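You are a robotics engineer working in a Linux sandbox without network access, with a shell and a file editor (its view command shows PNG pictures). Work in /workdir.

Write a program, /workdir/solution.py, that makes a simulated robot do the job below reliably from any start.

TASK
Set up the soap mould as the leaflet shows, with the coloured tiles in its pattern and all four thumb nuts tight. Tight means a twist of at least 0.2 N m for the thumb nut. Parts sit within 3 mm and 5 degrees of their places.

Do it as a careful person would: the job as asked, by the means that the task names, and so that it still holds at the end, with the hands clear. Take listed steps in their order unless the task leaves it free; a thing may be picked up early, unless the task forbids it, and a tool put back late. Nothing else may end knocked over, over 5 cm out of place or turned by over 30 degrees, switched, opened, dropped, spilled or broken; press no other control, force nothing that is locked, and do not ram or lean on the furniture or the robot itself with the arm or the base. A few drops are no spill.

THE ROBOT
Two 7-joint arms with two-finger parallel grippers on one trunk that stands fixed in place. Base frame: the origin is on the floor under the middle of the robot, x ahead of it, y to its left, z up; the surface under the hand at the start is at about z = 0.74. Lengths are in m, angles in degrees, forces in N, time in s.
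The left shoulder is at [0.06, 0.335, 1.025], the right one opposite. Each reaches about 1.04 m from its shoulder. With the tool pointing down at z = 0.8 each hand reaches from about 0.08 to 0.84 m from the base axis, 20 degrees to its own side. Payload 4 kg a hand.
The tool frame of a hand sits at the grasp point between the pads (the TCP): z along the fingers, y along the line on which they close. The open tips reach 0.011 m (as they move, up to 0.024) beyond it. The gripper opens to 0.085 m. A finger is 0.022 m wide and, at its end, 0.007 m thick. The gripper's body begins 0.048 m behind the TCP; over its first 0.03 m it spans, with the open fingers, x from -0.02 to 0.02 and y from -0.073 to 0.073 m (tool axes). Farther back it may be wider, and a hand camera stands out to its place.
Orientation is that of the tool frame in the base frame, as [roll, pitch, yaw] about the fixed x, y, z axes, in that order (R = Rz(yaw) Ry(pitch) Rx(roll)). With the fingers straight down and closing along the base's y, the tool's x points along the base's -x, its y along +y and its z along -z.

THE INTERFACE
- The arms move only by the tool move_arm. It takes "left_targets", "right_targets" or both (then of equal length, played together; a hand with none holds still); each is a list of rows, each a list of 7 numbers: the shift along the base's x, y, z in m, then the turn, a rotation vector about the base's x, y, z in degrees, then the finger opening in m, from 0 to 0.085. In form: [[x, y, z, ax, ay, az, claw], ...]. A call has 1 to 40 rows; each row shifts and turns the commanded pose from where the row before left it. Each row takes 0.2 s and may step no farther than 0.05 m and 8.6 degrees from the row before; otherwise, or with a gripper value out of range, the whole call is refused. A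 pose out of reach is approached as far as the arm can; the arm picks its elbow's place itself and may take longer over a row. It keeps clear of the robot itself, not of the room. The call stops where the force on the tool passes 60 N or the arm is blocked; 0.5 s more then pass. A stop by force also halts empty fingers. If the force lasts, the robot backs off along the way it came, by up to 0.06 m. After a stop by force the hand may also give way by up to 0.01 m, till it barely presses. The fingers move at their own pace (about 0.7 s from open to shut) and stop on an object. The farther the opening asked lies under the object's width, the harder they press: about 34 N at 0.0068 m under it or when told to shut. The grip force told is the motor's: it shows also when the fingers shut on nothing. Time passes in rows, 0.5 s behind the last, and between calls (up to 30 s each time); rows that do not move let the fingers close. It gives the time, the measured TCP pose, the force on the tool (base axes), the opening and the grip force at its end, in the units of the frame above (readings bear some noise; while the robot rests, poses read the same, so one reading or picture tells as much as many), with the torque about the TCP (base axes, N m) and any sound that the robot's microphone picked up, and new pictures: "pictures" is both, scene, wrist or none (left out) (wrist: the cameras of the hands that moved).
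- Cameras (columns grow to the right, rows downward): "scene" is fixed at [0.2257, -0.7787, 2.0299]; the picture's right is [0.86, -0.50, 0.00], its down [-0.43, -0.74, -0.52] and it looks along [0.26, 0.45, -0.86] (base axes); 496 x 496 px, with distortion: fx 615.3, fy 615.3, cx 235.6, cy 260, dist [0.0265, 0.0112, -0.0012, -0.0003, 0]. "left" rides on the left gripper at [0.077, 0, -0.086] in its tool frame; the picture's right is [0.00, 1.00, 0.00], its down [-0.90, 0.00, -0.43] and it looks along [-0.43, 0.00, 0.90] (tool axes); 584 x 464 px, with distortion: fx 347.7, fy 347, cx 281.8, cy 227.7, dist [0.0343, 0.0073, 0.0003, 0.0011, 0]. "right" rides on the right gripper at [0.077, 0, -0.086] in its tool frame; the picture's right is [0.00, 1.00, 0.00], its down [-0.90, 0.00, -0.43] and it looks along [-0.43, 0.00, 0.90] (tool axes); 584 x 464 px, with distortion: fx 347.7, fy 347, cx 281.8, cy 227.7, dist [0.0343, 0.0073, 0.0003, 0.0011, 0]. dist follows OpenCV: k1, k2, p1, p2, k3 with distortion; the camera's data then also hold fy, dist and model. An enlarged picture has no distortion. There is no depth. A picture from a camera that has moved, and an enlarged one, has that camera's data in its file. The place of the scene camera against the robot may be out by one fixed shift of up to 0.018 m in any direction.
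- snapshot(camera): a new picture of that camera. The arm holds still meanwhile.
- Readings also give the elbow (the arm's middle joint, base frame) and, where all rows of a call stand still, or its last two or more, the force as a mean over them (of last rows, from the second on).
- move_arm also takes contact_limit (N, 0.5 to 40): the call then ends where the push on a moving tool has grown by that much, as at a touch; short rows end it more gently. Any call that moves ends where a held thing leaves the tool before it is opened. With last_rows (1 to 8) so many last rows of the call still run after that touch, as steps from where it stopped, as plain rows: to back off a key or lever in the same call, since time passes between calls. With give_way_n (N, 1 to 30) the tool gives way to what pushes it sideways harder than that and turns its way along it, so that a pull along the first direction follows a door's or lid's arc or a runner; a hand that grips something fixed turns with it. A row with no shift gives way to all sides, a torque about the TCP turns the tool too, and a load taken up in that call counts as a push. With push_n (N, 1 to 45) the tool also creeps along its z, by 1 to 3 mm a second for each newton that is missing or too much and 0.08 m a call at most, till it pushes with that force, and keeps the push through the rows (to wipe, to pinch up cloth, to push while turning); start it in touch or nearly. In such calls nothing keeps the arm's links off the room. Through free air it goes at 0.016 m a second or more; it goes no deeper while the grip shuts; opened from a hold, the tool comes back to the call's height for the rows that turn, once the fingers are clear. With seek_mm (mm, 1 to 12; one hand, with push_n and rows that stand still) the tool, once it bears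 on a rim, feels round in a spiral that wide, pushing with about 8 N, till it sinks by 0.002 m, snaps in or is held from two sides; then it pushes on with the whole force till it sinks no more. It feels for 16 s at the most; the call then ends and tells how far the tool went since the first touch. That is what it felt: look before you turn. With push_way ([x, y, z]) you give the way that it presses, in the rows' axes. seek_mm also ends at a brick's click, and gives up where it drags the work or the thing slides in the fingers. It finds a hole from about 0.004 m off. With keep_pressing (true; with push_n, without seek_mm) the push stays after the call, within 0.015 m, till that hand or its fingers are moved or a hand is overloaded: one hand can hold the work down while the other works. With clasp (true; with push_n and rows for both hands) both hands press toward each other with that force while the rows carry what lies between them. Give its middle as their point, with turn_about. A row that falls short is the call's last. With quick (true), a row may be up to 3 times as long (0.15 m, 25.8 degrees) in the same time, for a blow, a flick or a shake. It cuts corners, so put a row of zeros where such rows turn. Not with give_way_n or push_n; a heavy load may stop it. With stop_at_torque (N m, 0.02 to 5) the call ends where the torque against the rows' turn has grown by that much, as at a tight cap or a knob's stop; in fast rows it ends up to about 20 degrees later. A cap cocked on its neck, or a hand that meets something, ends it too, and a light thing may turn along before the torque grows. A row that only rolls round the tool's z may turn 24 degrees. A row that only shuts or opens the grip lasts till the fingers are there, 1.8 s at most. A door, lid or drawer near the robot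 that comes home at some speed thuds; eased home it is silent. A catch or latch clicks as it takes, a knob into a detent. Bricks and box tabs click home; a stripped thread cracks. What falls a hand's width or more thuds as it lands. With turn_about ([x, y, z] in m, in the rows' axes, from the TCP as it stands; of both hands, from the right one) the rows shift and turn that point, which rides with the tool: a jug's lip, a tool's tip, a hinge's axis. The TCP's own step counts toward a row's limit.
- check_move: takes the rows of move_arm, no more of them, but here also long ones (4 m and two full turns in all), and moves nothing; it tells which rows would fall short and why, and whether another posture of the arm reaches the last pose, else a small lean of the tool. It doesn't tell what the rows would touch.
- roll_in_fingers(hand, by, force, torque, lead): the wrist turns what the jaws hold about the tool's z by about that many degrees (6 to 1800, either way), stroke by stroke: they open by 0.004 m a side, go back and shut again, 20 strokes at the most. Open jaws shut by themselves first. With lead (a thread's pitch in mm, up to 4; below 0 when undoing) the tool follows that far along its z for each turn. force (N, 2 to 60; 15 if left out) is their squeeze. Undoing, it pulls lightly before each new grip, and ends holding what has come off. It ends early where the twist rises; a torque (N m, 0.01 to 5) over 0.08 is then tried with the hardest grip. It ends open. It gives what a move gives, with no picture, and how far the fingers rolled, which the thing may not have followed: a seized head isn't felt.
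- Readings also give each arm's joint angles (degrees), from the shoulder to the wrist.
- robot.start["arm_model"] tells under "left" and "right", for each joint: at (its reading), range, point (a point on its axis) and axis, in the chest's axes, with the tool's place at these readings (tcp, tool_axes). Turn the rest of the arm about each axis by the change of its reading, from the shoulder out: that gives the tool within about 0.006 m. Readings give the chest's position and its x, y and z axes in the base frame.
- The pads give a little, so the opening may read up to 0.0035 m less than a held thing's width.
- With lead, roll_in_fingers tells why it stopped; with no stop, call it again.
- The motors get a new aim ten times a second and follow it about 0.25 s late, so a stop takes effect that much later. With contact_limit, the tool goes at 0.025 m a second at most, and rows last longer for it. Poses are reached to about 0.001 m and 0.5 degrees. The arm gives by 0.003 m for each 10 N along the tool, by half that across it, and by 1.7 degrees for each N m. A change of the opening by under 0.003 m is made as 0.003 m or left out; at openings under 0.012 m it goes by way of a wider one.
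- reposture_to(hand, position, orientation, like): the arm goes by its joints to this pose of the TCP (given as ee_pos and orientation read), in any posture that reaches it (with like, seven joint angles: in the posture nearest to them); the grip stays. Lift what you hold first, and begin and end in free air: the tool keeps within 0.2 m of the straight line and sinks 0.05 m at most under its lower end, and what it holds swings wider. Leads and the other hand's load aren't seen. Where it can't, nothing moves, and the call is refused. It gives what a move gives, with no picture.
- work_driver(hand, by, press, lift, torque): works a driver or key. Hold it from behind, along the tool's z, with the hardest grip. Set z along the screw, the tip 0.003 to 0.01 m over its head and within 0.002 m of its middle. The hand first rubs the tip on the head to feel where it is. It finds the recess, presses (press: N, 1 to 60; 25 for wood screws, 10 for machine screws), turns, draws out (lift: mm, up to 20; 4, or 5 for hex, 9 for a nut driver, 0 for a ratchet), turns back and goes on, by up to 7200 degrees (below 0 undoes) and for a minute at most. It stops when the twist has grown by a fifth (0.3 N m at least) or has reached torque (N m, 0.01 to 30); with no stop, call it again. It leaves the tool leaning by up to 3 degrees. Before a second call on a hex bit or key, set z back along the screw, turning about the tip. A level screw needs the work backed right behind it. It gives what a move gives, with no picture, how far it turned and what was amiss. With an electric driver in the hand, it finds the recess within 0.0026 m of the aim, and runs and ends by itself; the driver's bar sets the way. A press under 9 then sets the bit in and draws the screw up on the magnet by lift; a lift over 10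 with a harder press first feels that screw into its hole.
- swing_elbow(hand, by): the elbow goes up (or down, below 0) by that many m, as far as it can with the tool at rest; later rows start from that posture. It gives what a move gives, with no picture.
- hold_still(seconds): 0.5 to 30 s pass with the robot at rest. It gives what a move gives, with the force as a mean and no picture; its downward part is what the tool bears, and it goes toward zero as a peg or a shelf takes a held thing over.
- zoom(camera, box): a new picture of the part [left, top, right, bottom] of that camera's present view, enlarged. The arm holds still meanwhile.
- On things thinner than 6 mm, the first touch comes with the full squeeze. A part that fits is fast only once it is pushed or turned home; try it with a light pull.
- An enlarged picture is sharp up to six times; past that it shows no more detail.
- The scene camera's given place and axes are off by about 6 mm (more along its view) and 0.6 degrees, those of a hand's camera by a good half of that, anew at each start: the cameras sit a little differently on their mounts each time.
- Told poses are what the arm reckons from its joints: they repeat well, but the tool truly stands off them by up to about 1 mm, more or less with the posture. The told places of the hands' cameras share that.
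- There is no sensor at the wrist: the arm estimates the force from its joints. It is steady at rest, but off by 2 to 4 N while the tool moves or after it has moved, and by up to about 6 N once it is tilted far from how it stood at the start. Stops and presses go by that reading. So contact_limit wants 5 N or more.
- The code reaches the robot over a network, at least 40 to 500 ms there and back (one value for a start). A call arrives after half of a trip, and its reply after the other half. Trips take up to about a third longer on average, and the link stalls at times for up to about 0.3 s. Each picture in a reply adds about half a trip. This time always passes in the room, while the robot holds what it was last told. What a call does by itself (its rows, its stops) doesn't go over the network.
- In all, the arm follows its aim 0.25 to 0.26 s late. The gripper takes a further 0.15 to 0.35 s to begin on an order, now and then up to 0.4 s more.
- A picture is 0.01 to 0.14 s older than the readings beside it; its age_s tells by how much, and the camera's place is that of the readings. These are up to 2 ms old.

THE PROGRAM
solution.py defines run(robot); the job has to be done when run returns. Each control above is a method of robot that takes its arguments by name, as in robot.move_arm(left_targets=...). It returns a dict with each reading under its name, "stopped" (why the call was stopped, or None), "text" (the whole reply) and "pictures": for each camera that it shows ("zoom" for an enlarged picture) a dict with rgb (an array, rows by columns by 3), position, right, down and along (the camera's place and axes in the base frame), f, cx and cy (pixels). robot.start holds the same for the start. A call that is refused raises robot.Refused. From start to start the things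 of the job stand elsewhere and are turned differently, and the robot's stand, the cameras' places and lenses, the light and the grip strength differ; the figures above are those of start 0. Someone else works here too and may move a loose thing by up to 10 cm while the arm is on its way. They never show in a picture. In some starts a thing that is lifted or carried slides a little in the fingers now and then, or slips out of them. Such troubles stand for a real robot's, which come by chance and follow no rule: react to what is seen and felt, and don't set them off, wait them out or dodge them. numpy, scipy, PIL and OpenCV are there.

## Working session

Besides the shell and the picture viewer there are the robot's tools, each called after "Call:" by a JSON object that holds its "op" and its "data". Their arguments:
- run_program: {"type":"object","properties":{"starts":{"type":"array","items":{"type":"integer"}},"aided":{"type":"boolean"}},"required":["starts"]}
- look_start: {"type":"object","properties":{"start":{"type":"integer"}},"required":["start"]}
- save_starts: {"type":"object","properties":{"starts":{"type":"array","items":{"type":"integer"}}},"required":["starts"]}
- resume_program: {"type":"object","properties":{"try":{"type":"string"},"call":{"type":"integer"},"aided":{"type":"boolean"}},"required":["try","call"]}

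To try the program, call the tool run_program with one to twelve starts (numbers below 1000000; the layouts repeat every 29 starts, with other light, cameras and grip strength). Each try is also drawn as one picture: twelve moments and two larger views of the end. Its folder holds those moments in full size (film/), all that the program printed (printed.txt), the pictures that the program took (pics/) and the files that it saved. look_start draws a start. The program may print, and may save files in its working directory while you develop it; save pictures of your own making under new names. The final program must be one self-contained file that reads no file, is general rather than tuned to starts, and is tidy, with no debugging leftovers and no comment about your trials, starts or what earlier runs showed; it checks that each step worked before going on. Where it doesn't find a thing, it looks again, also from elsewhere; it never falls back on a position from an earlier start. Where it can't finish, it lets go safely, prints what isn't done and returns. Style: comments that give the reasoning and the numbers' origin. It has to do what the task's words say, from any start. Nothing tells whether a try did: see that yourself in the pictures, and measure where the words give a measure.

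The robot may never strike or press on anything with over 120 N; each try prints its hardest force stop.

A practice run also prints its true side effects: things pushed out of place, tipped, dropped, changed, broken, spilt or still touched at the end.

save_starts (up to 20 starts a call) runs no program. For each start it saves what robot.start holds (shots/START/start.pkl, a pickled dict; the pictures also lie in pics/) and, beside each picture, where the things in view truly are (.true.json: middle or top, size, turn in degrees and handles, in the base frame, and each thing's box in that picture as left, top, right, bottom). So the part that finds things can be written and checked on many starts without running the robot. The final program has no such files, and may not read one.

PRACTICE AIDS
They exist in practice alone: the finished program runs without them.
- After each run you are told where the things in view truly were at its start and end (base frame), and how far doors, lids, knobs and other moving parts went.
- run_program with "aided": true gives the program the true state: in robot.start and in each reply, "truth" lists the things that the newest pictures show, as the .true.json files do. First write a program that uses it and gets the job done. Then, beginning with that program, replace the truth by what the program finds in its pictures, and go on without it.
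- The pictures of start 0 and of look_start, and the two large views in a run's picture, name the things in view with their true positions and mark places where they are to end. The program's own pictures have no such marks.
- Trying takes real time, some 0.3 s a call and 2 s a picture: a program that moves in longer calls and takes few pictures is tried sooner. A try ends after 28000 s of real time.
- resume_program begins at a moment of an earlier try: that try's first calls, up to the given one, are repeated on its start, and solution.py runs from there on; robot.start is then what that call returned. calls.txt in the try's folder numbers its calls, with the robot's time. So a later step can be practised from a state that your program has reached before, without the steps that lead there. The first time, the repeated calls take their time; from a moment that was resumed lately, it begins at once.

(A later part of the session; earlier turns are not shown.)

```bash
cd /workdir; cat src/00_head.py src/20_parts.py src/30_arm.py
```

```text
import copy
import itertools

import cv2
import numpy as np
from scipy import ndimage
from scipy.optimize import least_squares
from scipy.spatial.transform import Rotation

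MM = 0.001
UP = np.array([0.0, 0.0, 1.0])
HANDS = ("left", "right")
CORNERS = np.array(list(itertools.product((-1, 1), repeat=3)))


# ------------------------------------------------------------------ frames

def frame(pos=(0, 0, 0), rot=None):
    """A rigid pose as a 4 x 4 matrix."""
    T = np.eye(4)
    T[:3, 3] = pos
    if rot is not None:
        T[:3, :3] = rot
    return T


def turn(axis, degrees):
    """Rotation matrix about a named axis or a unit vector."""
    if isinstance(axis, str):
        axis = np.eye(3)["xyz".index(axis)]
    return cv2.Rodrigues(np.asarray(axis, float) * np.radians(degrees))[0]


def flat(x, y, z, yaw):
    """Pose of a thing that stands upright."""
    return frame((x, y, z), turn("z", yaw))


def nudge(d):
    """Pose from a shift (m) and a rotation vector (rad)."""
    return frame(d[:3], Rotation.from_rotvec(d[3:]).as_matrix())


def gap(A, B):
    """The nudge that leads from A to B, in the axes of A."""
    D = inv(A) @ B
    return np.r_[D[:3, 3], Rotation.from_matrix(D[:3, :3]).as_rotvec()]


def inv(T):
    return frame(-T[:3, :3].T @ T[:3, 3], T[:3, :3].T)


def put(T, points):
    return np.asarray(points, float) @ T[:3, :3].T + T[:3, 3]


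def shifted(T, d):
    return frame(T[:3, 3] + d, T[:3, :3])


def heading(T):
    return np.degrees(np.arctan2(T[1, 0], T[0, 0]))


def wrap(degrees, period=360.0):
    return (degrees + period / 2) % period - period / 2


def unit(v):
    return v / np.maximum(np.linalg.norm(v, axis=-1, keepdims=True), 1e-12)


def norm(v):
    return float(np.linalg.norm(v))


def spread(mm, degrees):
    """Six tolerances of a pose, in m and rad, from mm and degrees."""
    return np.r_[np.broadcast_to(mm, 3) * MM, np.radians(np.broadcast_to(degrees, 3))]


# ------------------------------------------------------------------- parts
# Sizes in mm, measured on close pictures of the kit. Each part has its origin in the
# middle of its foot, x along its length and z up; the fingers close along its y.

TABLE = 0.74
DECK = 14.0                     # top of the base
RIM = DECK + 40.0               # top of the boards that stand on it
STUDS = [(x, y) for x in (-110.0, 110.0) for y in (-72.5, 72.5)]
STUD_TOP = 65.0
STUD = 6 * MM
POCKETS = [(x, y) for y in (31.0, -31.0) for x in (-69.0, -23.0, 23.0, 69.0)]
GROOVES = [(-95.4, 11.0), (-46.0, 5.0), (0.0, 5.0), (46.0, 5.0), (95.4, 11.0)]   # place, width
COLOURS = ("pink", "yellow", "green", "blue")


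def base_shape():
    shape = Shape(6)
    shape.loop(rectangle(131.15, 91.1), DECK)
    shape.loop(rectangle(132, 92), 0, wall=1)
    shape.solid((-131.1, -91.1, 0), (131.1, 91.1, DECK - 3.5))
    for x, y in POCKETS:
        shape.loop(rectangle(21.5, 29.55, x, y), DECK)
        shape.loop(rectangle(21.5, 29.55, x, y), DECK - 3.4, wall=-1)
    for x, y in STUDS:
        shape.ring(x, y, STUD_TOP, 2, n=12)
        shape.post(x, y, RIM + 1, STUD_TOP - 2, 2.9)
    return shape


def side_shape():
    shape = Shape(5)
    notches = [(x + k * width / 2, y) for x, width in GROOVES[::-1]
               for k, y in ((1, 10), (1, 5), (-1, 5), (-1, 10))]
    shape.prism([(-120, -10), (120, -10), (120, 10), *notches, (-120, 10)], 0, 40)
    shape.solid((-120, -10, 0), (120, 5, 40))
    ends = [120, *(x for x, y in notches if y == 10), -120]
    for a, b in zip(ends[::2], ends[1::2]):
        shape.solid((a, 4, 0), (b, 10, 40))
    for x in (-110, 110):
        shape.ring(x, -2.5, 40, 3.6, n=12)
    return shape


def board_shape(length, thickness, slots=(), upward=True):
    """A board 40 high; its slots are 5 wide and 20 deep, with a bevel of 2 at the mouth."""
    shape = Shape(4)
    level = (lambda z: z) if upward else (lambda z: 40 - z)
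    cuts = [(x + dx, z) for x in slots[::-1]
            for dx, z in ((4.5, 40), (2.5, 38), (2.5, 20), (-2.5, 20), (-2.5, 38), (-4.5, 40))]
    a, t = length / 2, thickness / 2
    outline = [(-a, 0), (a, 0), (a, 40), *cuts, (-a, 40)]
    shape.prism([(x, level(z)) for x, z in outline], -t, t, axis=1)
    shape.solid((-a, -t, level(0)), (a, t, level(20)))
    ends = [-a, *(x + dx for x in slots for dx in (-2.5, 2.5)), a]
    for x0, x1 in zip(ends[::2], ends[1::2]):
        shape.solid((x0, -t, level(0)), (x1, t, level(40)))
    return shape


def tile_shape(colour):
    """A plate with a boss on it; each colour has a boss of its own form."""
    shape = Shape(3)
    shape.prism(rectangle(28, 20), 0, 7.2)
    shape.solid((-28, -20, 0), (28, 20, 7.2))
    if colour in ("yellow", "green"):
        a, b = (11.8, 11.8) if colour == "yellow" else (19.7, 10.3)
        shape.ring(0, 0, 18.2, a, b)
        shape.ring(0, 0, 7.2, a, b, wall=1)
        core = 0.7 * a, 0.7 * b
    else:
        hexagon = [(-11.2, -9.6), (11.2, -9.6), (19.8, 0), (11.2, 9.6), (-11.2, 9.6), (-19.8, 0)]
        corners = np.array(hexagon) if colour == "pink" else rectangle(17.7, 10)
        shape.loop(corners, 18.2)
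        shape.loop(corners, 7.2, wall=1)
        core = np.abs(corners[0])
    shape.solid((-core[0], -core[1], 7), (*core, 18.2))
    return shape


NUT_HEIGHT = 15.0


def nut_shape():
    """A knurled head, 26 across and 10 high, on a collar."""
    shape = Shape(3)
    shape.ring(0, 0, NUT_HEIGHT, 12.55, n=32)
    for z, radius, n in ((5, 12.6, 32), (NUT_HEIGHT, 3.35, 24), (0, 3.35, 24), (0, 6.5, 24)):
        shape.ring(0, 0, z, radius, n=n)
    # Four crossed boxes stand for the round head.
    for angle in range(0, 180, 45):
        shape.boxes += moved(flat(0, 0, 0, angle), [box((-11.5, -4.8, 5), (11.5, 4.8, NUT_HEIGHT))])
    shape.solid((-4.5, -4.5, 0), (4.5, 4.5, 6))
    return shape


def rack_shape():
    shape = Shape(6)
    shape.prism(rectangle(82, 114.5), 0, 8)
    shape.solid((-82, -114.5, 0), (82, 114.5, 8))
    for x in (-13, 67):
        shape.solid((x - 6, -114.5, 8), (x + 6, 114.5, 18))
    for y in (-68, 68):
        shape.solid((-80, y - 11, 8), (-58, y + 11, 18))
    return shape


class Kind:
    """A sort of part: its size, edges and colour, and how it is gripped.

    flips: the axes about which a half turn gives the same outline but another pose;
    width: between the pads; depth: of the finger tips under its top;
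    offsets: places along its length where it may be gripped."""

    def __init__(self, name, size, shape, tint, flips="", width=0, depth=0, offsets=(0, -23, 23)):
        self.name, self.shape, self.tint = name, shape, tint
        self.size, self.offsets = np.array(size) * MM, np.array(offsets) * MM
        self.width, self.depth = width * MM, depth * MM
        self.hull = box((-size[0] / 2, -size[1] / 2, 0), (size[0] / 2, size[1] / 2, size[2]))
        self.flips = [np.eye(4), *(self.spun(axis, 180) for axis in flips)]
        self.tile = tint in COLOURS
        corners = rectangle(size[0] / 2, size[1] / 2)
        if tint == "brass":
            corners = [turn("z", a)[:2, 0] * size[0] / 2 for a in range(0, 360, 45)]
        self.outline = Outline(corners, 0, 7.2 if self.tile else size[2])

    def spun(self, axis, degrees):
        """A turn about the part's middle."""
        return self.hull[0] @ frame(rot=turn(axis, degrees)) @ inv(self.hull[0])


BASE = Kind("base", (264, 184, DECK), base_shape(), "white")
RACK = Kind("rack", (164, 229, 8), rack_shape(), "brown")
SIDE = Kind("grooved side", (240, 20, 40), side_shape(), "wood", "z", 20, 22)
END = Kind("end board", (129, 10, 40), board_shape(129, 10), "wood", "", 10, 22)
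SHORT = Kind("short divider", (129, 4, 40), board_shape(129, 4, (0,)), "white", "x", 4, 22)
# The long divider is gripped between two slots, since the short ones pass through these.
LONG = Kind("long divider", (179, 4, 40), board_shape(179, 4, (-46, 0, 46), False), "white", "x",
            4, 20, (-23, 23))
NUT = Kind("thumb nut", (26, 26, NUT_HEIGHT), nut_shape(), "brass", "x", 26, 10, (0,))
TILES = {colour: Kind(f"{colour} tile", (56, 40, 18.5), tile_shape(colour), colour, "x", width, 10, (0,))
         for colour, width in zip(COLOURS, (20, 24, 21, 20))}
KIT = [SIDE] * 2 + [END] * 2 + [SHORT] * 3 + [LONG] + [*TILES.values()] * 2 + [NUT] * 4
SLOTS = [(LONG, flat(-0.069, 0, 0.008, 90)), *((SHORT, flat(0.027, y, 0.008, 0)) for y in (-0.084, -0.042, 0))]


class Part:
    """A thing on the table. seat is its pose on the base once it is fitted.

    state: "seen" from afar, "known" from close by, "moved" or "fallen" if it has to be found again."""

    def __init__(self, kind, pose):
        self.kind, self.pose, self.seat, self.state = kind, pose, None, "seen"

    def __str__(self):
        return self.kind.name

    @property
    def middle(self):
        return put(self.pose, self.kind.hull[0][:3, 3])

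    @property
    def upright(self):
        return self.pose[2, 2] > 0.7

    @property
    def solids(self):
        return moved(self.pose, self.kind.shape.boxes)

    @property
    def bulk(self):
        """The boxes that a hand has to keep clear of."""
        if self.kind is BASE:
            studs = [box((x - 3, y - 3, 0), (x + 3, y + 3, STUD_TOP)) for x, y in STUDS]
            return moved(self.pose, [self.kind.hull, *studs])
        if self.kind is RACK or self.kind.tile:
            return self.solids
        return moved(self.pose, [self.kind.hull])


# -------------------------------------------------------------------- arms

POINT_DOWN = np.diag([-1.0, 1.0, -1.0])   # fingers down, camera on the robot's side
WRIST = 0.3095      # TCP to the wrist joint (arm model)
UPPER_ARM, FOREARM = 0.4208, 0.3143
WIDE_OPEN = 0.085
REACH = 0.722       # shoulder to wrist: 0.735 fully stretched, less a margin for the elbow
LENS = frame((0.077, 0, -0.086), unit(np.array([[0, 1, 0], [-0.9025, 0, -0.4307],
                                                [-0.4307, 0, 0.9025]])).T)


class Trouble(Exception):
    """A step did not work out; the text says how."""


class Gone(Trouble):
    """A part has slipped out of the fingers."""


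def leaning(twist, lean=(0.0, 0.0)):
    """Tool axes: turned about the vertical, then the tips swung along lean (x, y; degrees)."""
    return turn(unit(np.array([lean[1], -lean[0], 0.0])), norm(lean)) @ turn("z", twist) @ POINT_DOWN


def twist_and_lean(T):
    z = T[:3, 2]
    lean = unit(z[:2]) * np.degrees(np.arccos(np.clip(-z[2], -1, 1)))
    return heading(POINT_DOWN @ leaning(0, lean).T @ T[:3, :3] @ POINT_DOWN), lean


def tip_depth(opening):
    """How far the finger tips reach past the TCP: they swing on links of 57 mm."""
    return float(np.sqrt(57.15 ** 2 - (opening / MM / 2 - 5.9) ** 2) - 32.8) * MM


def hand_boxes(opening):
    """The hand in the tool frame: pads, their brackets and links, then body and camera."""
    w, tip = opening / MM / 2, tip_depth(opening) / MM
    fingers = [((-11, w, tip - 37.5), (11, w + 7, tip)),
               ((-10, w + 7, tip - 40), (10, w + 14, tip - 8)),
               ((-20, w, tip - 70), (20, w + 22, tip - 39)),
               ((-14, w + 22, tip - 95), (14, min(w + 50, 73), tip - 48))]
    return [*(box(np.multiply(a, (1, k, 1)), np.multiply(b, (1, k, 1))) for a, b in fingers for k in (1, -1)),
            box((-20, -50, -78), (20, 50, -48)), box((-50, -50, -310), (50, 50, -78)),
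            box((45, -25, -200), (110, 25, -72))]


def pad_shape(opening):
    """The edges of the two pads that the hand's own camera shows."""
    shape = Shape(2)
    root = tip_depth(opening) / MM - 37.3
    for k in (-1, 1):
        inner, rubber, outer = k * (opening / MM / 2 + np.array([0, 1.55, 6.6]))
        for x, y in ((-11.1, inner), (10.8, rubber), (10.8, outer)):
            shape.line((x, y, root + 2), (x, y, root + 30))
        # The tip is rounded: its outline lies 34.45 from the root.
        for x, z in ((10.8, root), (10.5, root + 34.45)):
            shape.line((x, rubber, z), (x, outer - k, z), step=0.5)
        shape.line((-9, inner, root), (9, inner, root))
    return shape


class Arm:
    """One arm: keeps the commanded pose (aim) and turns poses into rows."""

    def __init__(self, link, hand):
        self.link, self.hand = link, hand
        self.side = 1 if hand == "left" else -1
        self.shoulder = np.array(link.last["chest position"]) + (0.06, 0.335 * self.side, 0)
        self.aim = self.pose
        self.claw = min(self.opening, WIDE_OPEN)
        self.mount = LENS                   # the camera in the tool frame
        self.table = np.zeros(3)            # the table's tone in this camera
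        self.part = self.held = None        # what the hand holds, and its pose in the tool frame

    def reading(self, name):
        return np.array(self.link.last[f"{self.hand}_{name}"], float)

    @property
    def pose(self):
        rot = Rotation.from_euler("xyz", self.reading("orientation"), degrees=True)
        return frame(self.reading("ee_pos"), rot.as_matrix())

    @property
    def opening(self):
        return float(self.reading("grip_width"))

    @property
    def load(self):
        """The boxes of what the hand holds, in the tool frame."""
        return [] if self.part is None else moved(self.held, [self.part.kind.hull])

    @property
    def wound_now(self):
        return -self.side * self.reading("joint angles")[6]

    def stretch(self, T):
        return norm(T[:3, 3] - WRIST * T[:3, 2] - self.shoulder)

    def wound(self, T):
        """About how far T winds the last joint from the middle of its range (+-175 degrees).

        In the middle the camera faces the way that the forearm points. The arm
        carries its elbow up, and some 10 degrees outward."""
        line = T[:3, 3] - WRIST * T[:3, 2] - self.shoulder
        d, ahead = norm(line), unit(line)
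        above = turn(ahead, -10 * self.side) @ unit(UP - ahead * ahead[2])
        far = (d ** 2 + UPPER_ARM ** 2 - FOREARM ** 2) / (2 * d)
        forearm = (d - far) * ahead - np.sqrt(max(UPPER_ARM ** 2 - far ** 2, 0)) * above
        twist, lean = twist_and_lean(T)
        # A share of the arm's own bearing keeps this steady where the wrist is straight.
        x, y, _ = POINT_DOWN @ leaning(0, lean).T @ unit(forearm) + 0.3 * ahead
        return wrap(twist - np.degrees(np.arctan2(y, x)) - 180)

    def reaches(self, T):
        return 0.25 < self.stretch(T) < REACH and abs(self.wound(T)) < 140

    def path(self, goals, step=0.045):
        """Tool poses, one for each row, through some goals; the wrist turns as its joint allows."""
        poses, start, wound = [], self.aim, self.wound_now
        for goal in goals:
            (t0, l0), (t1, l1) = twist_and_lean(start), twist_and_lean(goal)
            shift, spin = goal[:3, 3] - start[:3, 3], wrap(t1 - t0)
            if abs(spin) > 12 or norm(shift[:2]) > 0.05:
                need = self.wound(goal) - wound
                spin, wound = need + wrap(spin - need), wound + need
            n = int(max(1, np.ceil(norm(shift) / step), np.ceil((abs(spin) + norm(l1 - l0)) / 8)))
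            # A lean that is the same within the hand at both ends turns with it: the load stays level.
            swept = spin * (norm(turn("z", spin)[:2, :2] @ l0 - l1) < 6)
            l1 = turn("z", -swept)[:2, :2] @ l1
            for k in np.arange(1, n + 1) / n:
                lean = turn("z", k * swept)[:2, :2] @ (l0 + k * (l1 - l0))
                poses.append(frame(start[:3, 3] + k * shift, leaning(t0 + k * spin, lean)))
            start = goal
        return poses

    def play(self, rows, **options):
        """Run rows; returns why the arm was stopped, or None."""
        for i in range(0, len(rows), 40):
            some = [[float(x) for x in row] for row in rows[i:i + 40]]
            stopped = self.link.call("move_arm", **{f"{self.hand}_targets": some}, **options)["stopped"]
            if stopped:
                self.aim = self.pose
                break
        # The thinnest part is 4 mm thick.
        if self.part is not None and self.claw == 0 and (self.opening < 2 * MM or "left the" in str(stopped)):
            part, self.part = self.part, None
            part.pose, part.state = self.pose @ self.held, "fallen"
            raise Gone(f"the {part} slipped out of the {self.hand} hand")
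        return stopped

    def go(self, *goals, claw=None, step=0.045, rest=0, **options):
        """Move through poses; returns why the arm was stopped, or None."""
        self.claw = self.claw if claw is None else claw
        rows = []
        for to in self.path(goals, step):
            spin = Rotation.from_matrix(to[:3, :3] @ self.aim[:3, :3].T).as_rotvec(degrees=True)
            rows.append([*(to[:3, 3] - self.aim[:3, 3]), *spin, self.claw])
            self.aim = to
        return self.play(rows + [[0, 0, 0, 0, 0, 0, self.claw]] * rest, **options)

    def settle(self, T, within=0.4 * MM):
        """Go to T and take off what the measured pose misses.

        The joints stick and slip by about 0.3 mm and 0.2 degrees in every move, so
        each further miss is taken off by a smaller share."""
        for gain in (1.0, 1.0, 0.6, 0.4):
            miss = T[:3, 3] - self.pose[:3, 3]
            spin = Rotation.from_matrix(T[:3, :3] @ self.pose[:3, :3].T).as_rotvec()
            note("settle", S(np.r_[miss, spin]))  #dev
            # A turn counts by what it does to the end of a board, 0.1 m away.
            if max(norm(miss * (1, 1, 0.3)), 0.1 * norm(spin * (0.4, 0.4, 1))) < within:
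                break
            rot = Rotation.from_rotvec(gain * spin).as_matrix()
            self.move(frame(self.aim[:3, 3] + gain * miss, rot @ self.aim[:3, :3]), rest=1)

    def move(self, *poses, **options):
        """Like go, for a way that ought to be free."""
        stopped = self.go(*poses, **options)
        if stopped:
            raise Trouble(f"the {self.hand} arm was stopped: {stopped}")

    def grip(self, opening):
        self.move(claw=opening, rest=1)

    def view(self, picture):
        fingers = moved(self.pose, hand_boxes(self.opening)[:8], 0.5 * MM)
        return View(picture, self.pose @ self.mount, fingers, self.table)

    def calibrate(self, views):
        """Find how the camera truly sits, from the open fingers in its views, and its colour cast."""
        tools = [view.pose @ inv(self.mount) for view in views]
        own = [copy.copy(view) for view in views]
        for view in own:
            view.pose, view.fingers = self.mount, ()
        pads, T = pad_shape(self.opening), np.eye(4)
        for doubt in (spread((9, 9, 14), 1.3), spread(2, 1)):
            T = fit(own, pads, T, doubt)[0]
        T, share, _ = fit(own, pads, T, spread(2, 1), search=False)
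        self.mount = inv(T) @ self.mount
        for view, tool in zip(views, tools):
            view.pose = tool @ self.mount
        self.table = table_tone(views)
        for view in views:
            view.table = self.table
        note("calibrate", share, S(gap(LENS, self.mount)), self.table)  #dev

    def look(self):
        return self.view(self.link.call("snapshot", camera=self.hand)["pictures"][self.hand])

    def facing(self, point, rot, distance, row=0.0):
        """Tool pose whose camera sees a point from a distance, row degrees below the middle."""
        camera = rot @ LENS[:3, :3]
        ray = camera @ turn("x", -row) @ UP
        return frame(np.asarray(point) - distance * ray - rot @ LENS[:3, 3], rot)


class Link:
    """The robot's calls, with the newest readings kept."""

    def __init__(self, robot):
        self.robot, self.last = robot, dict(robot.start)

    def call(self, name, **arguments):
        try:
            reply = getattr(self.robot, name)(**arguments)
        except self.robot.Refused as refusal:
            raise Trouble(f"{name} was refused: {refusal}") from None
        self.last.update(reply)
        return reply
```

```bash
cd /workdir; cat src/50_plan.py
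```

```text
# ---------------------------------------------------------------- planning

CRUISE = TABLE + 0.095      # hand and load travel above this: studs reach 0.065, and a load may sag
PLAY = 7 * MM               # between each open finger and the part that it goes for
LEANS = (0, 12, -12, 24, -24, 36, -36, 48, -48, 60, -60)    # a leaning tool reaches farther
MEETING = np.array([0.46, 0.0, 0.98])       # free air in front of the robot, where the hands meet


class Grip:
    """A way to hold a part. up (to the hand) and across (the closing line) are in its frame.

    lean: about the closing line; roll: about the part's length, so that the pads tip
    the part as they close. tool is the hand's pose once they have, take the one before."""

    def __init__(self, kind, up, across, offset, lean, roll=0):
        height = np.abs(up) @ kind.size
        depth = min(22 * MM, max(height - 2.5 * MM, 0.8 * height))
        round_ = kind is NUT and abs(across[2]) < 0.5
        self.width = kind.width if round_ else np.abs(across) @ kind.size
        # From the top, across the thickness or the boss: the hold in which a part is fitted.
        self.proper = up[2] > 0.5 and (round_ or abs(across[1]) > 0.5)
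        if self.proper:
            self.width, depth = kind.width, kind.depth
        rot = turn(across, lean) @ np.c_[np.cross(up, across), across, -up]
        tips = kind.hull[0][:3, 3] + (offset, 0, 0) + up * (height / 2 - depth)
        pivot = frame(tips + up * depth / 2)
        # A leaning pad reaches down with a corner, so its middle stays higher and goes on farther.
        slant = np.radians(lean)
        tips += (up * 10 * abs(np.sin(slant)) + np.cross(up, across) * 8 * np.sin(2 * slant)) * MM
        self.tool = frame(tips - rot[:, 2] * tip_depth(self.width), rot)
        self.take = pivot @ frame(rot=turn("x", roll)) @ inv(pivot) @ self.tool
        self.opening = self.width + 2 * PLAY + depth * abs(np.sin(np.radians(roll)))
        self.load = moved(inv(self.tool), [kind.hull])
        self.up, self.lean, self.roll = up, abs(lean), abs(roll)
        self.cost = self.lean + 400 * abs(offset) + 30 * (up[2] > 0.5 and not self.proper) + 4 * self.roll


def grips(kind, up=UP):
    """All ways to take a part of which the side nearest to up (own frame) lies on top."""
    k = np.abs(up).argmax()
    up = np.eye(3)[k] * np.sign(up[k])
    lines = [s * e for e in np.eye(3) for s in (1, -1) if e @ up == 0 and e @ kind.size < 0.06]
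    if kind is NUT and k == 2:
        lines = [turn("z", angle)[0] for angle in range(0, 360, 30)]
    ways = list(itertools.product(lines, kind.offsets, LEANS))
    if kind.size[0] > 0.1 and k == 2:
        ways += itertools.product(lines, kind.offsets, (0, 24, -24), (15, -15, 30, -30))
    return sorted((Grip(kind, up, *way) for way in ways), key=lambda grip: grip.cost)


def raised(tool, load=()):
    """A tool pose lifted as far as it takes to clear all parts."""
    return shifted(tool, UP * max(0.0, CRUISE - lowest(moved(tool, [*hand_boxes(0.03), *load]))))


class Planner(Scene):
    """Chooses arms, grips and places; it moves nothing."""

    def __init__(self, arms):
        super().__init__()
        self.arms = arms

    def room(self, tool, opening, *but):
        """Clearance of a hand from the table and from all things but the named ones."""
        hand = moved(tool, hand_boxes(opening))
        return min(clearance(hand, self.obstacles(tool[:3, 3], *but)), lowest(hand) - TABLE + 3 * MM)

    def effort(self, arm, tool, opening, load, *but):
        """How awkward a pose is for a hand that comes to it from above; infinite if it cannot."""
        over = raised(tool, load)
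        if not (arm.reaches(tool) and arm.reaches(over)):
            return np.inf
        room = self.room(tool, opening, *but)
        if room < 1.5 * MM or clearance(moved(over, hand_boxes(opening)), self.card) < 10 * MM:
            return np.inf
        return abs(arm.wound(tool)) / 30 - min(room, 8 * MM) / MM + 10 * arm.stretch(tool)

    def taking(self, arm, part, grip, pose=None):
        tool = (part.pose if pose is None else pose) @ grip.take
        return self.effort(arm, tool, grip.opening, grip.load, part)

    def fitting(self, arm, part, grip, slot):
        """The effort to fit a part with a grip, and the seat for it."""
        # A nut is turned in the hold in which it is set on, so the tool has to stand upright.
        if not grip.proper or grip.roll or grip.lean > (0 if slot.kind is NUT else 36):
            return np.inf, None
        return min(((self.effort(arm, self.base.pose @ seat @ grip.tool, grip.width + 10 * MM, grip.load, part), seat)
                    for seat in slot.seats), key=lambda way: way[0])

    def fitting_grips(self, part, slot):
        """The ways (cost, arm, grip) in which a part can be set into a slot."""
        ways = [(grip.cost + self.fitting(arm, part, grip, slot)[0], arm, grip)
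                for grip in grips(part.kind) for arm in self.arms]
        return sorted((way for way in ways if way[0] < np.inf), key=lambda way: way[0])

    def best_pick(self, part, ways, pose=None):
        """The best of some ways (cost, arm, grip) once the taking is counted in, or None."""
        best = (np.inf,)
        for cost, arm, grip in ways:
            # No taking has an effort below -8.
            if cost - 8 < best[0]:
                best = min(best, (cost + self.taking(arm, part, grip, pose), arm, grip), key=lambda way: way[0])
        return best if best[0] < np.inf else None

    def meeting(self, kind, giver, grip):
        """Where a part that is held the wrong way up passes to the other hand: (pose, grip) or None."""
        taker = self.arms[giver is self.arms[0]]
        hold = moved(grip.tool, hand_boxes(grip.width + 8 * MM))
        for second in grips(kind):
            if not second.proper or second.lean or second.roll or clearance(
                    hold, moved(second.tool, hand_boxes(second.opening))) < 1.5 * MM:
                continue
            # The hands come from their own sides, both leaning alike.
            a, b = grip.tool[:3, 2], second.tool[:3, 2]
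            sideways = unit(b - a) * giver.side
            for down in [unit(a + b)] if a @ b > -0.9 else [turn(a, k) @ grip.tool[:3, 0] for k in range(0, 360, 45)]:
                pose = frame(MEETING, np.array([np.cross(down, sideways), sideways, -down])) @ inv(kind.hull[0])
                if all(arm.reaches(pose @ g.tool) and abs(arm.wound(pose @ g.tool)) < 110
                       for arm, g in ((giver, grip), (taker, second))):
                    return pose, second
        return None

    def passing_grips(self, part):
        """The ways (cost, arm, grip) to take a part that is not upright and hand it over."""
        return [(grip.cost, arm, grip) for grip in grips(part.kind, part.pose[2, :3]) for arm in self.arms
                if grip.lean <= 24 and not grip.roll and self.meeting(part.kind, arm, grip)]

    def spot(self, arm, part, grip, ways, keep_free=()):
        """A free place where a hand can set a part down, so that one of the ways takes it again.

        With no ways, or none that works, any free place is given. The part keeps its top side."""
        level = turn("x", np.degrees(np.arctan2(*grip.up[1:]))) if grip.up[0] == 0 else turn("y", -90 * grip.up[0])
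        centre, half = part.kind.hull
        taken = [*keep_free, *(b for p in self.things(part) for b in moved(p.pose, [p.kind.hull]))]
        spots = CELLS[::2, ::2].reshape(-1, 3)
        free = np.min([self.inland(spots), *(np.hypot(*np.maximum(np.abs(put(inv(T), spots)) - size, 0)[:, :2].T)
                                             for T, size in taken)], 0)
        spots = spots[free > 0.04]
        # Best are places in front of the robot, near the hand's own side, with room round them.
        spots = spots[np.argsort(np.hypot(*(spots[:, :2] - (0.48, 0.12 * arm.side)).T)
                                 - 2 * np.minimum(free[free > 0.04], 0.07))]
        fallback = None
        for point, yaw in itertools.product(spots[:300], range(0, 360, 30)):
            pose = frame(point + UP * (np.abs(grip.up) @ half), turn("z", yaw) @ level) @ inv(centre)
            hull = moved(pose, [part.kind.hull])
            if (arm.stretch(pose @ grip.tool) < REACH
                    and self.inland(put(hull[0][0], CORNERS * half)).min() > 0.03
                    and clearance(hull, taken) > 0.015
                    and self.effort(arm, pose @ grip.tool, grip.opening, grip.load, part) < np.inf):
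                if not ways or self.best_pick(part, ways, pose):
                    return pose, True
                fallback = pose if fallback is None else fallback
        return fallback, False

    def shortfall(self, base):
        """By how much an upright hand that turns a nut lacks reach or room, at the worst stud."""
        lacks = []
        for x, y in STUDS:
            tools = [frame(put(base, np.array([x, y, 105]) * MM), leaning(twist)) for twist in range(0, 360, 45)]
            lacks.append(min(arm.stretch(tools[0]) for arm in self.arms) - (REACH - 0.012))
            if max(lacks) < 0:
                low = [b for tool in tools for b in moved(shifted(tool, -0.02 * UP), hand_boxes(0.04)[-1:])]
                lacks.append(0.02 - clearance(low, self.card))
        return max(lacks)

    def stud_holds(self, shift):
        """A stud and a tool pose for each hand, by which they can slide the base together; or None."""
        holds = [[], []]
        for k, (x, y), twist in itertools.product((0, 1), STUDS, range(0, 360, 45)):
            # The studs stand 10 mm proud of the sides.
            tool = frame(put(self.base.pose, np.array([x, y, STUD_TOP - 8.5]) * MM) + UP * tip_depth(STUD), leaning(twist))
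            cost = sum(self.effort(self.arms[k], shifted(tool, d), STUD + 2 * PLAY, (), *self.things()) for d in (0, shift))
            if cost < np.inf:
                holds[k].append((cost, tool))
        for (_, left), (_, right) in sorted(itertools.product(*holds), key=lambda pair: pair[0][0] + pair[1][0]):
            if left[1, 3] > right[1, 3] + 0.06 and clearance(*(moved(T, hand_boxes(0.03)) for T in (left, right))) > 0.025:
                return left, right
        return None

    def best_slide(self):
        """How to slide the base within reach: (shift, tool poses, swept boxes, parts in the way) or None."""
        base, best = self.base.pose, (np.inf, None)
        fixed = [*self.card, *self.rack.solids[:1]]
        least = min(5 * MM, clearance(moved(base, [BASE.hull]), fixed) - MM)
        loose = [p for p in self.parts if p.seat is None]
        shifts = [np.array([x, y, 0]) / 100 for x in range(-22, 3, 2) for y in range(-20, 21, 2)]
        for shift in sorted(shifts, key=norm):
            if norm(shift) > best[0]:
                break
            if self.shortfall(shifted(base, shift)) > 0:
                continue
            swept = [b for k in np.linspace(0.1, 1, 10) for b in moved(shifted(base, k * shift), [BASE.hull])]
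            if clearance(swept, fixed) < least or self.inland(put(swept[-1][0], CORNERS * BASE.hull[1])).min() < 0.015:
                continue
            in_way = [p for p in loose if clearance(swept, moved(p.pose, [p.kind.hull])) < 5 * MM]
            # Clearing a part away is as much bother as 0.1 m more of sliding.
            cost = norm(shift) + 0.1 * len(in_way)
            if cost < best[0] and (tools := self.stud_holds(shift)):
                best = cost, (shift, tools, swept, in_way)
        return best[1]

    def viewpoints(self, point, distance, count):
        """An arm, and poses from which its camera sees a point from well apart."""
        arm = self.arms[int(point[1] < 0)]
        outward = unit((point - arm.shoulder)[:2])
        poses = [arm.facing(point, leaning(twist, outward * lean), distance, -5)
                 for lean in (0, 20, 40) for twist in range(0, 360, 30)]
        poses = [T for T in map(raised, poses) if arm.reaches(T) and self.room(T, WIDE_OPEN) > 0.015]
        chosen = sorted(poses, key=lambda T: norm((T @ LENS)[:2, 3] - point[:2]))[:1]
        while 0 < len(chosen) < count:
            # Apart counts up to a half of the distance: beyond that a steeper view is better.
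            chosen.append(max(poses, key=lambda T: min(
                distance * 0.6, *(norm((T @ LENS - C @ LENS)[:3, 3]) for C in chosen)) + 0.2 * (T @ LENS)[2, 3]))
        return arm, sorted(chosen, key=arm.wound)
```

```bash
cd /workdir; cat src/60_job.py
```

```text
# ---------------------------------------------------------------- handling

class Hands(Planner):
    """Looking, taking and setting down."""

    def __init__(self, robot):
        link = Link(robot)
        super().__init__([Arm(link, hand) for hand in HANDS])

    def route(self, arm, goal):
        """Poses that lead up, over all parts, round the leaflet and down to a goal."""
        start, end = raised(arm.aim, arm.load), raised(goal, arm.load)
        for back in (0.0, 0.08, 0.16, 0.24):
            poses = [start, shifted(start, (-back, 0, 0)), shifted(end, (-back, 0, 0)), end]
            path = arm.path(poses)
            # A hand that swings from one lean to another may dip on the way.
            body = [b for T in path for b in moved(T, [*hand_boxes(0.05), *arm.load])]
            dip = max(0.0, CRUISE - 0.012 - lowest(body))
            if clearance(body, self.card) > 6 * MM:
                break
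        ends = [shifted(T, UP * dip) for T in poses[1:3]]
        poses = [start, *ends, end, goal]
        return [T for T, before in zip(poses, [arm.aim, *poses]) if not np.allclose(T, before)]

    def travel(self, arm, goal, claw=None, alone=True):
        if alone:
            self.park(self.arms[arm is self.arms[0]])
        # In free air the measured pose is the true commanded one; the reckoned one drifts.
        arm.aim = arm.pose
        arm.move(*self.route(arm, goal), claw=claw, rest=2)
        miss = gap(goal, arm.pose)
        if norm(miss[:3]) > 0.01 or norm(miss[3:]) > np.radians(5):
            raise Trouble(f"the {arm.hand} arm did not get to its goal")

    def park(self, arm):
        home = frame((0.38, 0.5 * arm.side, 1.08), leaning(90 * arm.side))
        if norm(arm.pose[:3, 3] - home[:3, 3]) > 0.015:
            self.travel(arm, home, alone=False)

    def sweep(self, arm, x=0.6, distance=0.42):
        """Views of an arm's half of the table; the picture's long side lies along x."""
        views = []
        for y in (0.46, 0.23, 0.0):
            rot = leaning(90 * arm.side, (0, -12 * arm.side))
            self.travel(arm, arm.facing((x, y * arm.side, TABLE), rot, distance, -13.5), WIDE_OPEN)
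            views.append(arm.look())
        return views

    def circle(self, point, distance, count=3):
        """Views of a point from several sides."""
        arm, poses = self.viewpoints(point, distance, count)
        views = []
        for T in poses:
            self.travel(arm, T, WIDE_OPEN)
            views.append(arm.look())
        return views

    def inspect(self, part):
        """Measure how a part lies, with its height and tilt, from close by."""
        views = self.circle(part.middle, 0.26)
        for doubt in (10, 3):
            T, share = self.sharpen(part.kind, views, part.pose, part, doubt=doubt, count=3)
            note("inspect", part, S(gap(part.pose, T)), share, T[2])  #dev
            part.pose = T
        part.state = "known" if share > 0.7 else "moved"

    def find_again(self, part):
        """Look for a part round where it was, then all over the table."""
        spot = np.r_[part.middle[:2], TABLE]
        looks = [lambda: self.circle(spot, 0.38), lambda: self.sweep(self.arms[0]) + self.sweep(self.arms[1]),
                 lambda: self.circle(self.base.middle, 0.3, 4)]
        for look in looks:
            views = look()
            for fallen in (False, True)[part.state == "fallen":]:
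                T = self.find(part.kind, views, part, fallen=fallen)
                if T is not None:
                    part.pose, part.state = T, "seen" if fallen else "known"
                    return
        raise Trouble(f"the {part} is nowhere to be seen")

    def pick(self, arm, part, grip):
        note("===== pick", part, arm.hand, grip.lean, grip.proper, grip.width)  #dev
        part.state = "moved"        # until it is felt between the fingers
        self.travel(arm, raised(part.pose @ grip.take), grip.opening)
        T, share, _ = fit([arm.look()], part.kind.shape, part.pose, sliding(part.pose, 5, 3 * (part.kind is not NUT)),
                          self.screens(part))
        note("sight", S(gap(part.pose, T)), share)  #dev
        if share < 0.7:
            raise Trouble(f"the {part} is no longer where it was")
        part.pose = T
        self.close_on(arm, part, grip, UP)
        arm.move(shifted(arm.aim, UP * 0.02), step=0.01)

    def close_on(self, arm, part, grip, back):
        """Go in on a part, against the direction back, and grip it."""
        tool = part.pose @ grip.take
        arm.aim = arm.pose
        arm.move(shifted(tool, back * 0.035))
        arm.go(shifted(tool, arm.aim[:3, 3] - arm.pose[:3, 3]), contact_limit=10)
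        if norm(arm.pose[:3, 3] - tool[:3, 3]) > 4 * MM:
            raise Trouble(f"the fingers met something on the way to the {part}")
        arm.grip(0.0)
        miss = gap(tool, arm.pose)
        note("grip", arm.opening, S(miss))  #dev
        if abs(arm.opening - grip.width) > 2 * MM:
            arm.grip(grip.opening)
            raise Trouble(f"the {part} is not between the fingers")
        # The pads centre and square the part; only a miss along their faces remains.
        arm.part, arm.way, arm.held = part, grip, inv(grip.tool @ frame(miss[:3] * (1, 0, 1)))

    def let_go(self, arm, play=PLAY, back=UP):
        part, arm.part = arm.part, None
        part.pose = arm.pose @ arm.held
        arm.grip(arm.way.width + 2 * play)
        arm.aim = arm.pose
        arm.move(raised(shifted(arm.aim, back * 0.06)), rest=1)

    def set_down(self, arm, pose):
        """Stand the held part at a free spot. It is let go only when the table bears it."""
        part, tool = arm.part, pose @ inv(arm.held)
        note("set down", part, pose[:3, 3], heading(pose))  #dev
        self.travel(arm, raised(tool, arm.load))
        arm.move(shifted(tool, UP * 0.025))
        arm.go(shifted(tool, -UP * 0.006), step=0.003, contact_limit=8)
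        note("touch", S(gap(tool, arm.pose)))  #dev
        part.state = "moved"
        self.let_go(arm)
        T, share, _ = fit([arm.look()], part.kind.shape, pose, sliding(pose, 6, 4), self.screens(part))
        note("stands", S(gap(pose, T)), share)  #dev
        part.pose, part.state = T, "known" if share > 0.7 else "fallen"

    def hand_over(self, giver):
        """Pass a part that is held the wrong way up to the other hand, which takes it by its top."""
        part, taker = giver.part, self.arms[giver is self.arms[0]]
        pose, grip = self.meeting(part.kind, giver, giver.way)
        self.travel(giver, pose @ inv(giver.held))
        part.pose = giver.pose @ giver.held
        back = part.pose[:3, 2]
        self.travel(taker, shifted(part.pose @ grip.tool, back * 0.07), grip.opening, alone=False)
        giver.move(rest=1)
        T, share, _ = fit([taker.look()], part.kind.shape, part.pose, spread(4, 3),
                          moved(giver.pose, hand_boxes(giver.opening), MM))
        note("offered", S(gap(part.pose, T)), share)  #dev
        if share > 0.7:
            part.pose = T
        try:
            self.close_on(taker, part, grip, back)
        except Trouble:
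            taker.move(shifted(taker.pose, back * 0.08))
            raise
        self.let_go(giver, 4 * MM, -giver.pose[:3, 2])
        self.park(giver)
        return taker


# --------------------------------------------------------------------- job

# Little sideways moves (mm, along and across the part) that feel for a pocket, a stud or a groove.
RING = [(1.6, 0), (0, 1.6), (-1.6, 0), (0, -1.6), (1.6, 0), (0, 0)]
CROSS = [(0, 1.5), (0, 0), (2.2, 0), (-2.2, 0), (0, 0), (0, -1.2), (0, 0)]
LINE = [(2.2, 0), (-2.2, 0), (0, 0)]
# Height over its seat at which a part meets the mould, how far aside it is landed, how it feels.
# A board that lands beside its grooves bears on both sides and is levelled by that.
ENTRY = {SIDE: (50.3, 0, RING), END: (40, -2.5, CROSS), SHORT: (40, -2.5, CROSS), LONG: (40, 0, LINE),
         NUT: (10.3, 0, RING)}
SEAT = 14.7     # the deck as the boards feel it; the pockets are 3 deep


class Slot:
    """A place on the base for one part; its seats are the ways round in which that may sit."""

    def __init__(self, kind, x, y, z, yaws):
        self.kind, self.part = kind, None
        self.seats = [flat(x * MM, y * MM, z * MM, yaw) for yaw in yaws]

    @property
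    def filled(self):
        return self.part is not None and self.part.seat is not None

    def __str__(self):
        x, y = self.seats[0][:2, 3] / MM
        return f"{self.kind.name} at ({x:.0f}, {y:.0f}) mm on the base"


def slots(pattern):
    """All places in the order of the leaflet's steps."""
    return [*(Slot(TILES[colour], x, y, SEAT - 3, (90, -90)) for colour, (x, y) in zip(pattern, POCKETS)),
            Slot(SIDE, 0, 70, SEAT, [180]), Slot(SIDE, 0, -70, SEAT, [0]),
            *(Slot(END, x, 0, SEAT, (90, -90)) for x, width in GROOVES if width > 10),
            *(Slot(SHORT, x, 0, SEAT, (90, -90)) for x, width in GROOVES if width < 10),
            Slot(LONG, 0, 0, SEAT, (0, 180)),
            *(Slot(NUT, x, y, SEAT + 40, range(0, 360, 90)) for x, y in STUDS)]


class Job(Hands):

    def __init__(self, robot):
        super().__init__(robot)
        self.slots = []

    def survey(self):
        views = []
        for arm in self.arms:
            views += self.sweep(arm)
            arm.calibrate(views[-3:])
        self.read_leaflet()
        missing = self.take_stock(views)
        for arm, (x, distance) in itertools.product(self.arms, ((0.5, 0.33), (0.68, 0.36))):
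            if missing:
                note("missing", [kind.name for kind in missing])  #dev
                more = self.sweep(arm, x, distance)
                views += more
                missing = self.take_stock(more)
        if BASE in missing or RACK in missing:
            raise Trouble("the base or the rack is nowhere to be seen")
        self.map_ground(views)

    def read_leaflet(self):
        arm = self.arms[1]
        for x, y, z in ((0.62, -0.1, 1.08), (0.6, 0.08, 1.1), (0.62, -0.28, 1.08), (0.52, -0.05, 1.15)):
            self.travel(arm, frame((x, y, z), leaning(0, (30, 0))))
            view = arm.look()
            card = find_card(view)
            pattern = card is not None and read_pattern(view, card)
            if pattern:
                self.card, self.slots = moved(card, CARD), slots(pattern)
                return
        raise Trouble("the leaflet cannot be read")

    def sight_base(self, view, hidden=()):
        """Measure the base anew in a view; the parts on it count as well."""
        loose = [b for p in self.parts if p.seat is None and p not in [a.part for a in self.arms] for b in p.solids]
        T, share, count = fit([view], self.mould(), self.base.pose, spread((3, 3, 1), (0, 0, 1)), [*hidden, *loose])
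        note("base", S(gap(self.base.pose, T)), share, count)  #dev
        if share < 0.6:
            self.base.state = "moved"
            raise Trouble("the base is no longer where it was")
        self.set_base(T)

    def find_base(self):
        views = self.circle(self.base.middle, 0.4)
        T = self.find(BASE, views, self.base, *(p for p in self.parts if p.seat is not None))
        if T is None:
            raise Trouble("the base is nowhere to be seen")
        # The base looks the same both ways round, and it cannot have turned that far.
        self.set_base(T @ flat(0, 0, 0, 180 * round(heading(inv(T) @ self.base.pose) / 180)))
        self.base.state = "known"

    def slide_base(self):
        """Slide the base by two of its studs until the hands can work all over it."""
        slide = self.best_slide()
        if slide is None:
            raise Trouble("there is no room to slide the base nearer")
        shift, tools, swept, in_way = slide
        note("===== slide", shift, [str(p) for p in in_way])  #dev
        if in_way:
            return self.relay(in_way[0], (), swept)
        holds = [inv(self.base.pose) @ tool for tool in tools]
        try:
            for arm, hold in zip(self.arms, holds):
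                self.travel(arm, raised(self.base.pose @ hold), STUD + 2 * PLAY, alone=arm is self.arms[0])
                self.sight_base(arm.look(), self.hand_screens())
                arm.aim = arm.pose
                arm.go(self.base.pose @ hold, contact_limit=10)
                arm.grip(0.0)
                note("stud", arm.opening, S(gap(self.base.pose @ hold, arm.pose)))  #dev
                if abs(arm.opening - STUD) > 2 * MM:
                    raise Trouble("the stud is not between the fingers")
            # The base slides at about 8 N; much more means that it has met something.
            start, n = arm.pose, int(np.ceil(norm(shift) / 0.004))
            for count in np.diff([*range(0, n, 40), n]):
                rows = [[*map(float, shift / n), 0, 0, 0, 0.0]] * count
                if arm.link.call("move_arm", left_targets=rows, right_targets=rows, contact_limit=25)["stopped"]:
                    break
            self.set_base(shifted(self.base.pose, (arm.pose - start)[:3, 3] * (1, 1, 0)))
            note("slid", (arm.pose - start)[:3, 3], [a.reading("contact_force") for a in self.arms])  #dev
        finally:
            for arm in self.arms:
                arm.aim = arm.pose
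                arm.grip(STUD + 2 * PLAY)
            for arm in self.arms:
                arm.move(raised(shifted(arm.pose, UP * 0.06)))
        self.park(self.arms[0])
        self.sight_base(arm.look())

    def hand_screens(self):
        """The hand that holds a stud hides a part of the base from the other."""
        return [b for arm in self.arms if arm.claw == 0 for b in moved(arm.pose, hand_boxes(STUD))]

    def relay(self, part, ways, keep_free=()):
        """Move a part to a spot from which one of the ways (cost, arm, grip) can take it."""
        options = [(grip.cost, arm, grip) for grip in grips(part.kind, part.pose[2, :3]) for arm in self.arms]
        for _ in range(6):
            best = self.best_pick(part, options)
            if best is None:
                break
            _, arm, grip = best
            pose, serves = self.spot(arm, part, grip, ways, keep_free)
            if serves:
                self.pick(arm, part, grip)
                return self.set_down(arm, pose)
            options = [way for way in options if way[2] is not grip or way[1] is not arm]
        raise Trouble(f"no hand can bring the {part} to where it is needed")

    def advance(self, slot):
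        """Take the next step toward filling a slot."""
        loose = [p for p in self.parts if p.kind is slot.kind and p.seat is None]
        if not loose:
            self.parts.append(Part(slot.kind, self.rack.pose))
            self.parts[-1].state = "moved"
            return
        ways = self.fitting_grips(loose[0], slot)
        if self.shortfall(self.base.pose) > 0.008 and (slot.kind is NUT or not ways):
            return self.slide_base()
        if not ways:
            raise Trouble("no hand has room at the seat")
        picks = [(self.best_pick(p, ways) if p.upright else None, p) for p in loose]
        best, part = min(picks, key=lambda pick: (pick[0] or (1000 + (not pick[1].upright),))[0])
        if part.state == "seen" and (part.kind is END or not part.upright or levelled(part.kind, part.pose)[1]):
            return self.inspect(part)
        if not part.upright:
            passing = self.passing_grips(part)
            best = self.best_pick(part, passing)
            if best is None:
                return self.relay(part, passing)
        elif best is None:
            return self.relay(part, ways)
        _, arm, grip = best
        self.pick(arm, part, grip)
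        if not grip.proper:
            arm = self.hand_over(arm)
        seat = self.fitting(arm, part, arm.way, slot)[1]
        if self.fitting(arm, part, arm.way, slot)[0] == np.inf:
            return self.set_aside(arm, ways)
        self.insert(arm, seat)
        slot.part = part
        if part.kind is NUT:
            self.screw(arm, seat)
        else:
            self.let_go(arm, 5 * MM)
            self.confirm(arm.look(), part, seat)

    def set_aside(self, arm, ways=()):
        pose, _ = self.spot(arm, arm.part, arm.way, ways)
        if pose is None:
            raise Trouble(f"there is no free spot for the {arm.part}")
        self.set_down(arm, pose)

    def insert(self, arm, seat):
        """Bring the held part down into its seat, feeling for it; it stays in the fingers."""
        part, kind = arm.part, arm.part.kind
        entry, aside, pattern = ENTRY.get(kind, (3, 0, RING))
        entry *= MM

        def tool(height, across=0.0):
            return self.base.pose @ seat @ frame((0, across * MM, height)) @ inv(arm.held)

        def height():
            return (inv(self.base.pose @ seat) @ arm.pose @ arm.held)[2, 3]

        for width in (1.0, 1.7):
            self.travel(arm, raised(tool(0), arm.load))
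            view = arm.look()
            if kind.tile or kind is NUT:
                # A round boss may squeeze along the pads, and any part may have slid down in them.
                T, share, _ = fit([view], kind.shape, arm.pose @ arm.held, spread((6, 6, 9), (0, 5, 3) if kind.tile else 0) * (1, .08, 1, 1, 1, 1) if kind.tile else spread((4, 4, 9), 0))
                note("in hand", S(gap(arm.pose @ arm.held, T)), share)  #dev
                if share > 0.6:
                    arm.held = inv(arm.pose) @ T
            self.sight_base(view, moved(arm.pose, arm.load, 2 * MM))
            arm.aim = arm.pose
            # A part that has slid hangs lower than reckoned, by up to 16 mm.
            arm.settle(tool(entry + 0.018, aside))
            over = arm.aim
            touched = arm.go(shifted(over, -UP * (height() - entry + 0.0035)), step=0.0015, contact_limit=7)
            note("land", bool(touched), (height() - entry) * 1e3, arm.reading("contact_force"))  #dev
            # The arm gives 0.3 mm for each N: 2.5 mm too deep keep it pressing with about 8 N.
            middle = frame((*over[:2, 3], arm.aim[2, 3] - 0.0025 * bool(touched)), over[:3, :3])
            axes = (self.base.pose @ seat)[:3, :3]
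            arm.go(middle, *(shifted(middle, axes @ (width * x, width * y - aside, -1.5 * (k + 1) / len(pattern)) * MM)
                             for k, (x, y) in enumerate(pattern)), step=0.0011)
            note("swept", (height() - entry) * 1e3, (arm.pose[2, 3] - arm.aim[2, 3]) * 1e3, arm.reading("contact_force"))  #dev
            if kind.tile:
                return
            touched = height() > 0.008 and kind is not NUT and arm.go(shifted(arm.aim, -UP * (height() - 0.004)), step=0.004, contact_limit=10)
            touched = touched or arm.go(shifted(arm.aim, -UP * (height() + 0.004)), step=0.0015, contact_limit=10)
            note("bottom", bool(touched), height() * 1e3, arm.reading("contact_force"))  #dev
            # A board that is held up stands 20 mm high or more; a nut's thread begins 5 mm over its seat.
            if height() < (0.008 if kind is NUT else 0.018):
                if kind in (SIDE, END):
                    # The play is taken out outward, which leaves the most room for what comes between.
                    outward = self.base.pose[:3, :3] @ unit(seat[:3, 3] * (1, 1, 0))
                    arm.go(shifted(arm.aim, outward * 0.0018 + UP * 0.003 * (not touched)), step=0.001)
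                return
        raise Trouble(f"the {kind.name} does not go in")

    def off_seat(self, views, part, seat):
        """A part's pose as seen in some views, and whether that is off its seat."""
        place = self.base.pose @ seat
        T, share, count = fit(views, part.kind.shape, place, spread((3, 3, 5), (3, 3, 2)), self.screens(part))
        miss = np.abs(gap(place, T))
        note("seated", part, S(gap(place, T)), share, count)  #dev
        return T, share < 0.7 or (miss > spread((2.3, 2.3, 2.3), 3.5)).any()

    def confirm(self, view, part, seat):
        """See that a part that was just let go sits right; if not, it counts as loose."""
        part.state = "fallen"
        self.sight_base(view, moved(np.eye(4), part.bulk, 3 * MM))
        T, off = self.off_seat([view], part, seat)
        if off:
            views = self.circle(self.base.middle, 0.3)
            T, off = self.off_seat(views, part, seat)
        if off:
            raise Trouble(f"the {part} does not sit right")
        part.seat, part.pose, part.state = seat, self.base.pose @ seat, "known"

    def screw(self, arm, seat):
        """Turn the nut down, stroke by stroke, until it is tight."""
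        nut, turned, stops = arm.part, 0.0, 0
        nut.seat, nut.pose, arm.part = seat, self.base.pose @ seat, None
        centre = arm.pose[:3, 3]
        centre[2] = nut.pose[2, 3] + 0.007 + tip_depth(NUT.width)
        for stroke in range(20):
            before = arm.wound_now
            angle = before + 150
            n = int(np.ceil(angle / 20))
            stopped = arm.play([[0, 0, 0, *(arm.aim[:3, 2] * angle / n), 0.0]] * n, stop_at_torque=0.25)
            turned += before - arm.wound_now
            note("stroke", stroke, before - arm.wound_now, turned, stopped, arm.pose[:3, 3] - centre, arm.opening, arm.reading("ft_torque"))  #dev
            stops += bool(stopped)
            if stopped:
                arm.aim = arm.pose
                arm.play([[0, 0, 0, *(arm.aim[:3, 2] * 4), 0.0]] * 6)
                note("slip", arm.pose[:3, 3] - centre, arm.opening, arm.reading("ft_torque"))  #dev
            arm.grip(0.036)
            if stops > 2:
                break
            arm.aim = arm.pose
            angle = 150 - arm.wound_now
            n = int(np.ceil(angle / 23))
            upright = frame(centre, leaning(twist_and_lean(arm.pose)[0]))
            arm.move(upright)
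            arm.play([[0, 0, 0, 0, 0, angle / n, 0.036]] * n + [[0, 0, 0, 0, 0, 0, 0.0]])
            arm.aim, arm.claw = frame(centre, turn("z", angle) @ upright[:3, :3]), 0.0
        arm.aim = arm.pose
        arm.move(raised(shifted(arm.aim, UP * 0.06)), rest=1)
        self.off_seat([arm.look()], nut, seat)

    def recover(self):
        """Empty the hands, and find what is not where it was."""
        for arm in self.arms:
            if arm.part is not None:
                self.set_aside(arm)
        if self.base.state == "moved":
            self.find_base()
        for part in self.parts:
            if part.state in ("moved", "fallen"):
                self.find_again(part)

    def fill(self, slot):
        troubles = 0
        for _ in range(25):
            try:
                self.recover()
                self.advance(slot)
            except Trouble as trouble:
                print(f"{slot}: {trouble}")
                note("TROUBLE", trouble)  #dev
                troubles += 1
            if slot.filled:
                return
            if troubles > 6:
                break
        raise Trouble(f"the {slot} could not be fitted")

    def finish(self):
        for arm in self.arms:
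            self.park(arm)


def run(robot):
    job = Job(robot)
    try:
        job.survey()
        for slot in job.slots:
            checkpoint(job)  #dev
            job.fill(slot)
    except Trouble as trouble:
        print(f"Given up: {trouble}")
    job.finish()
```

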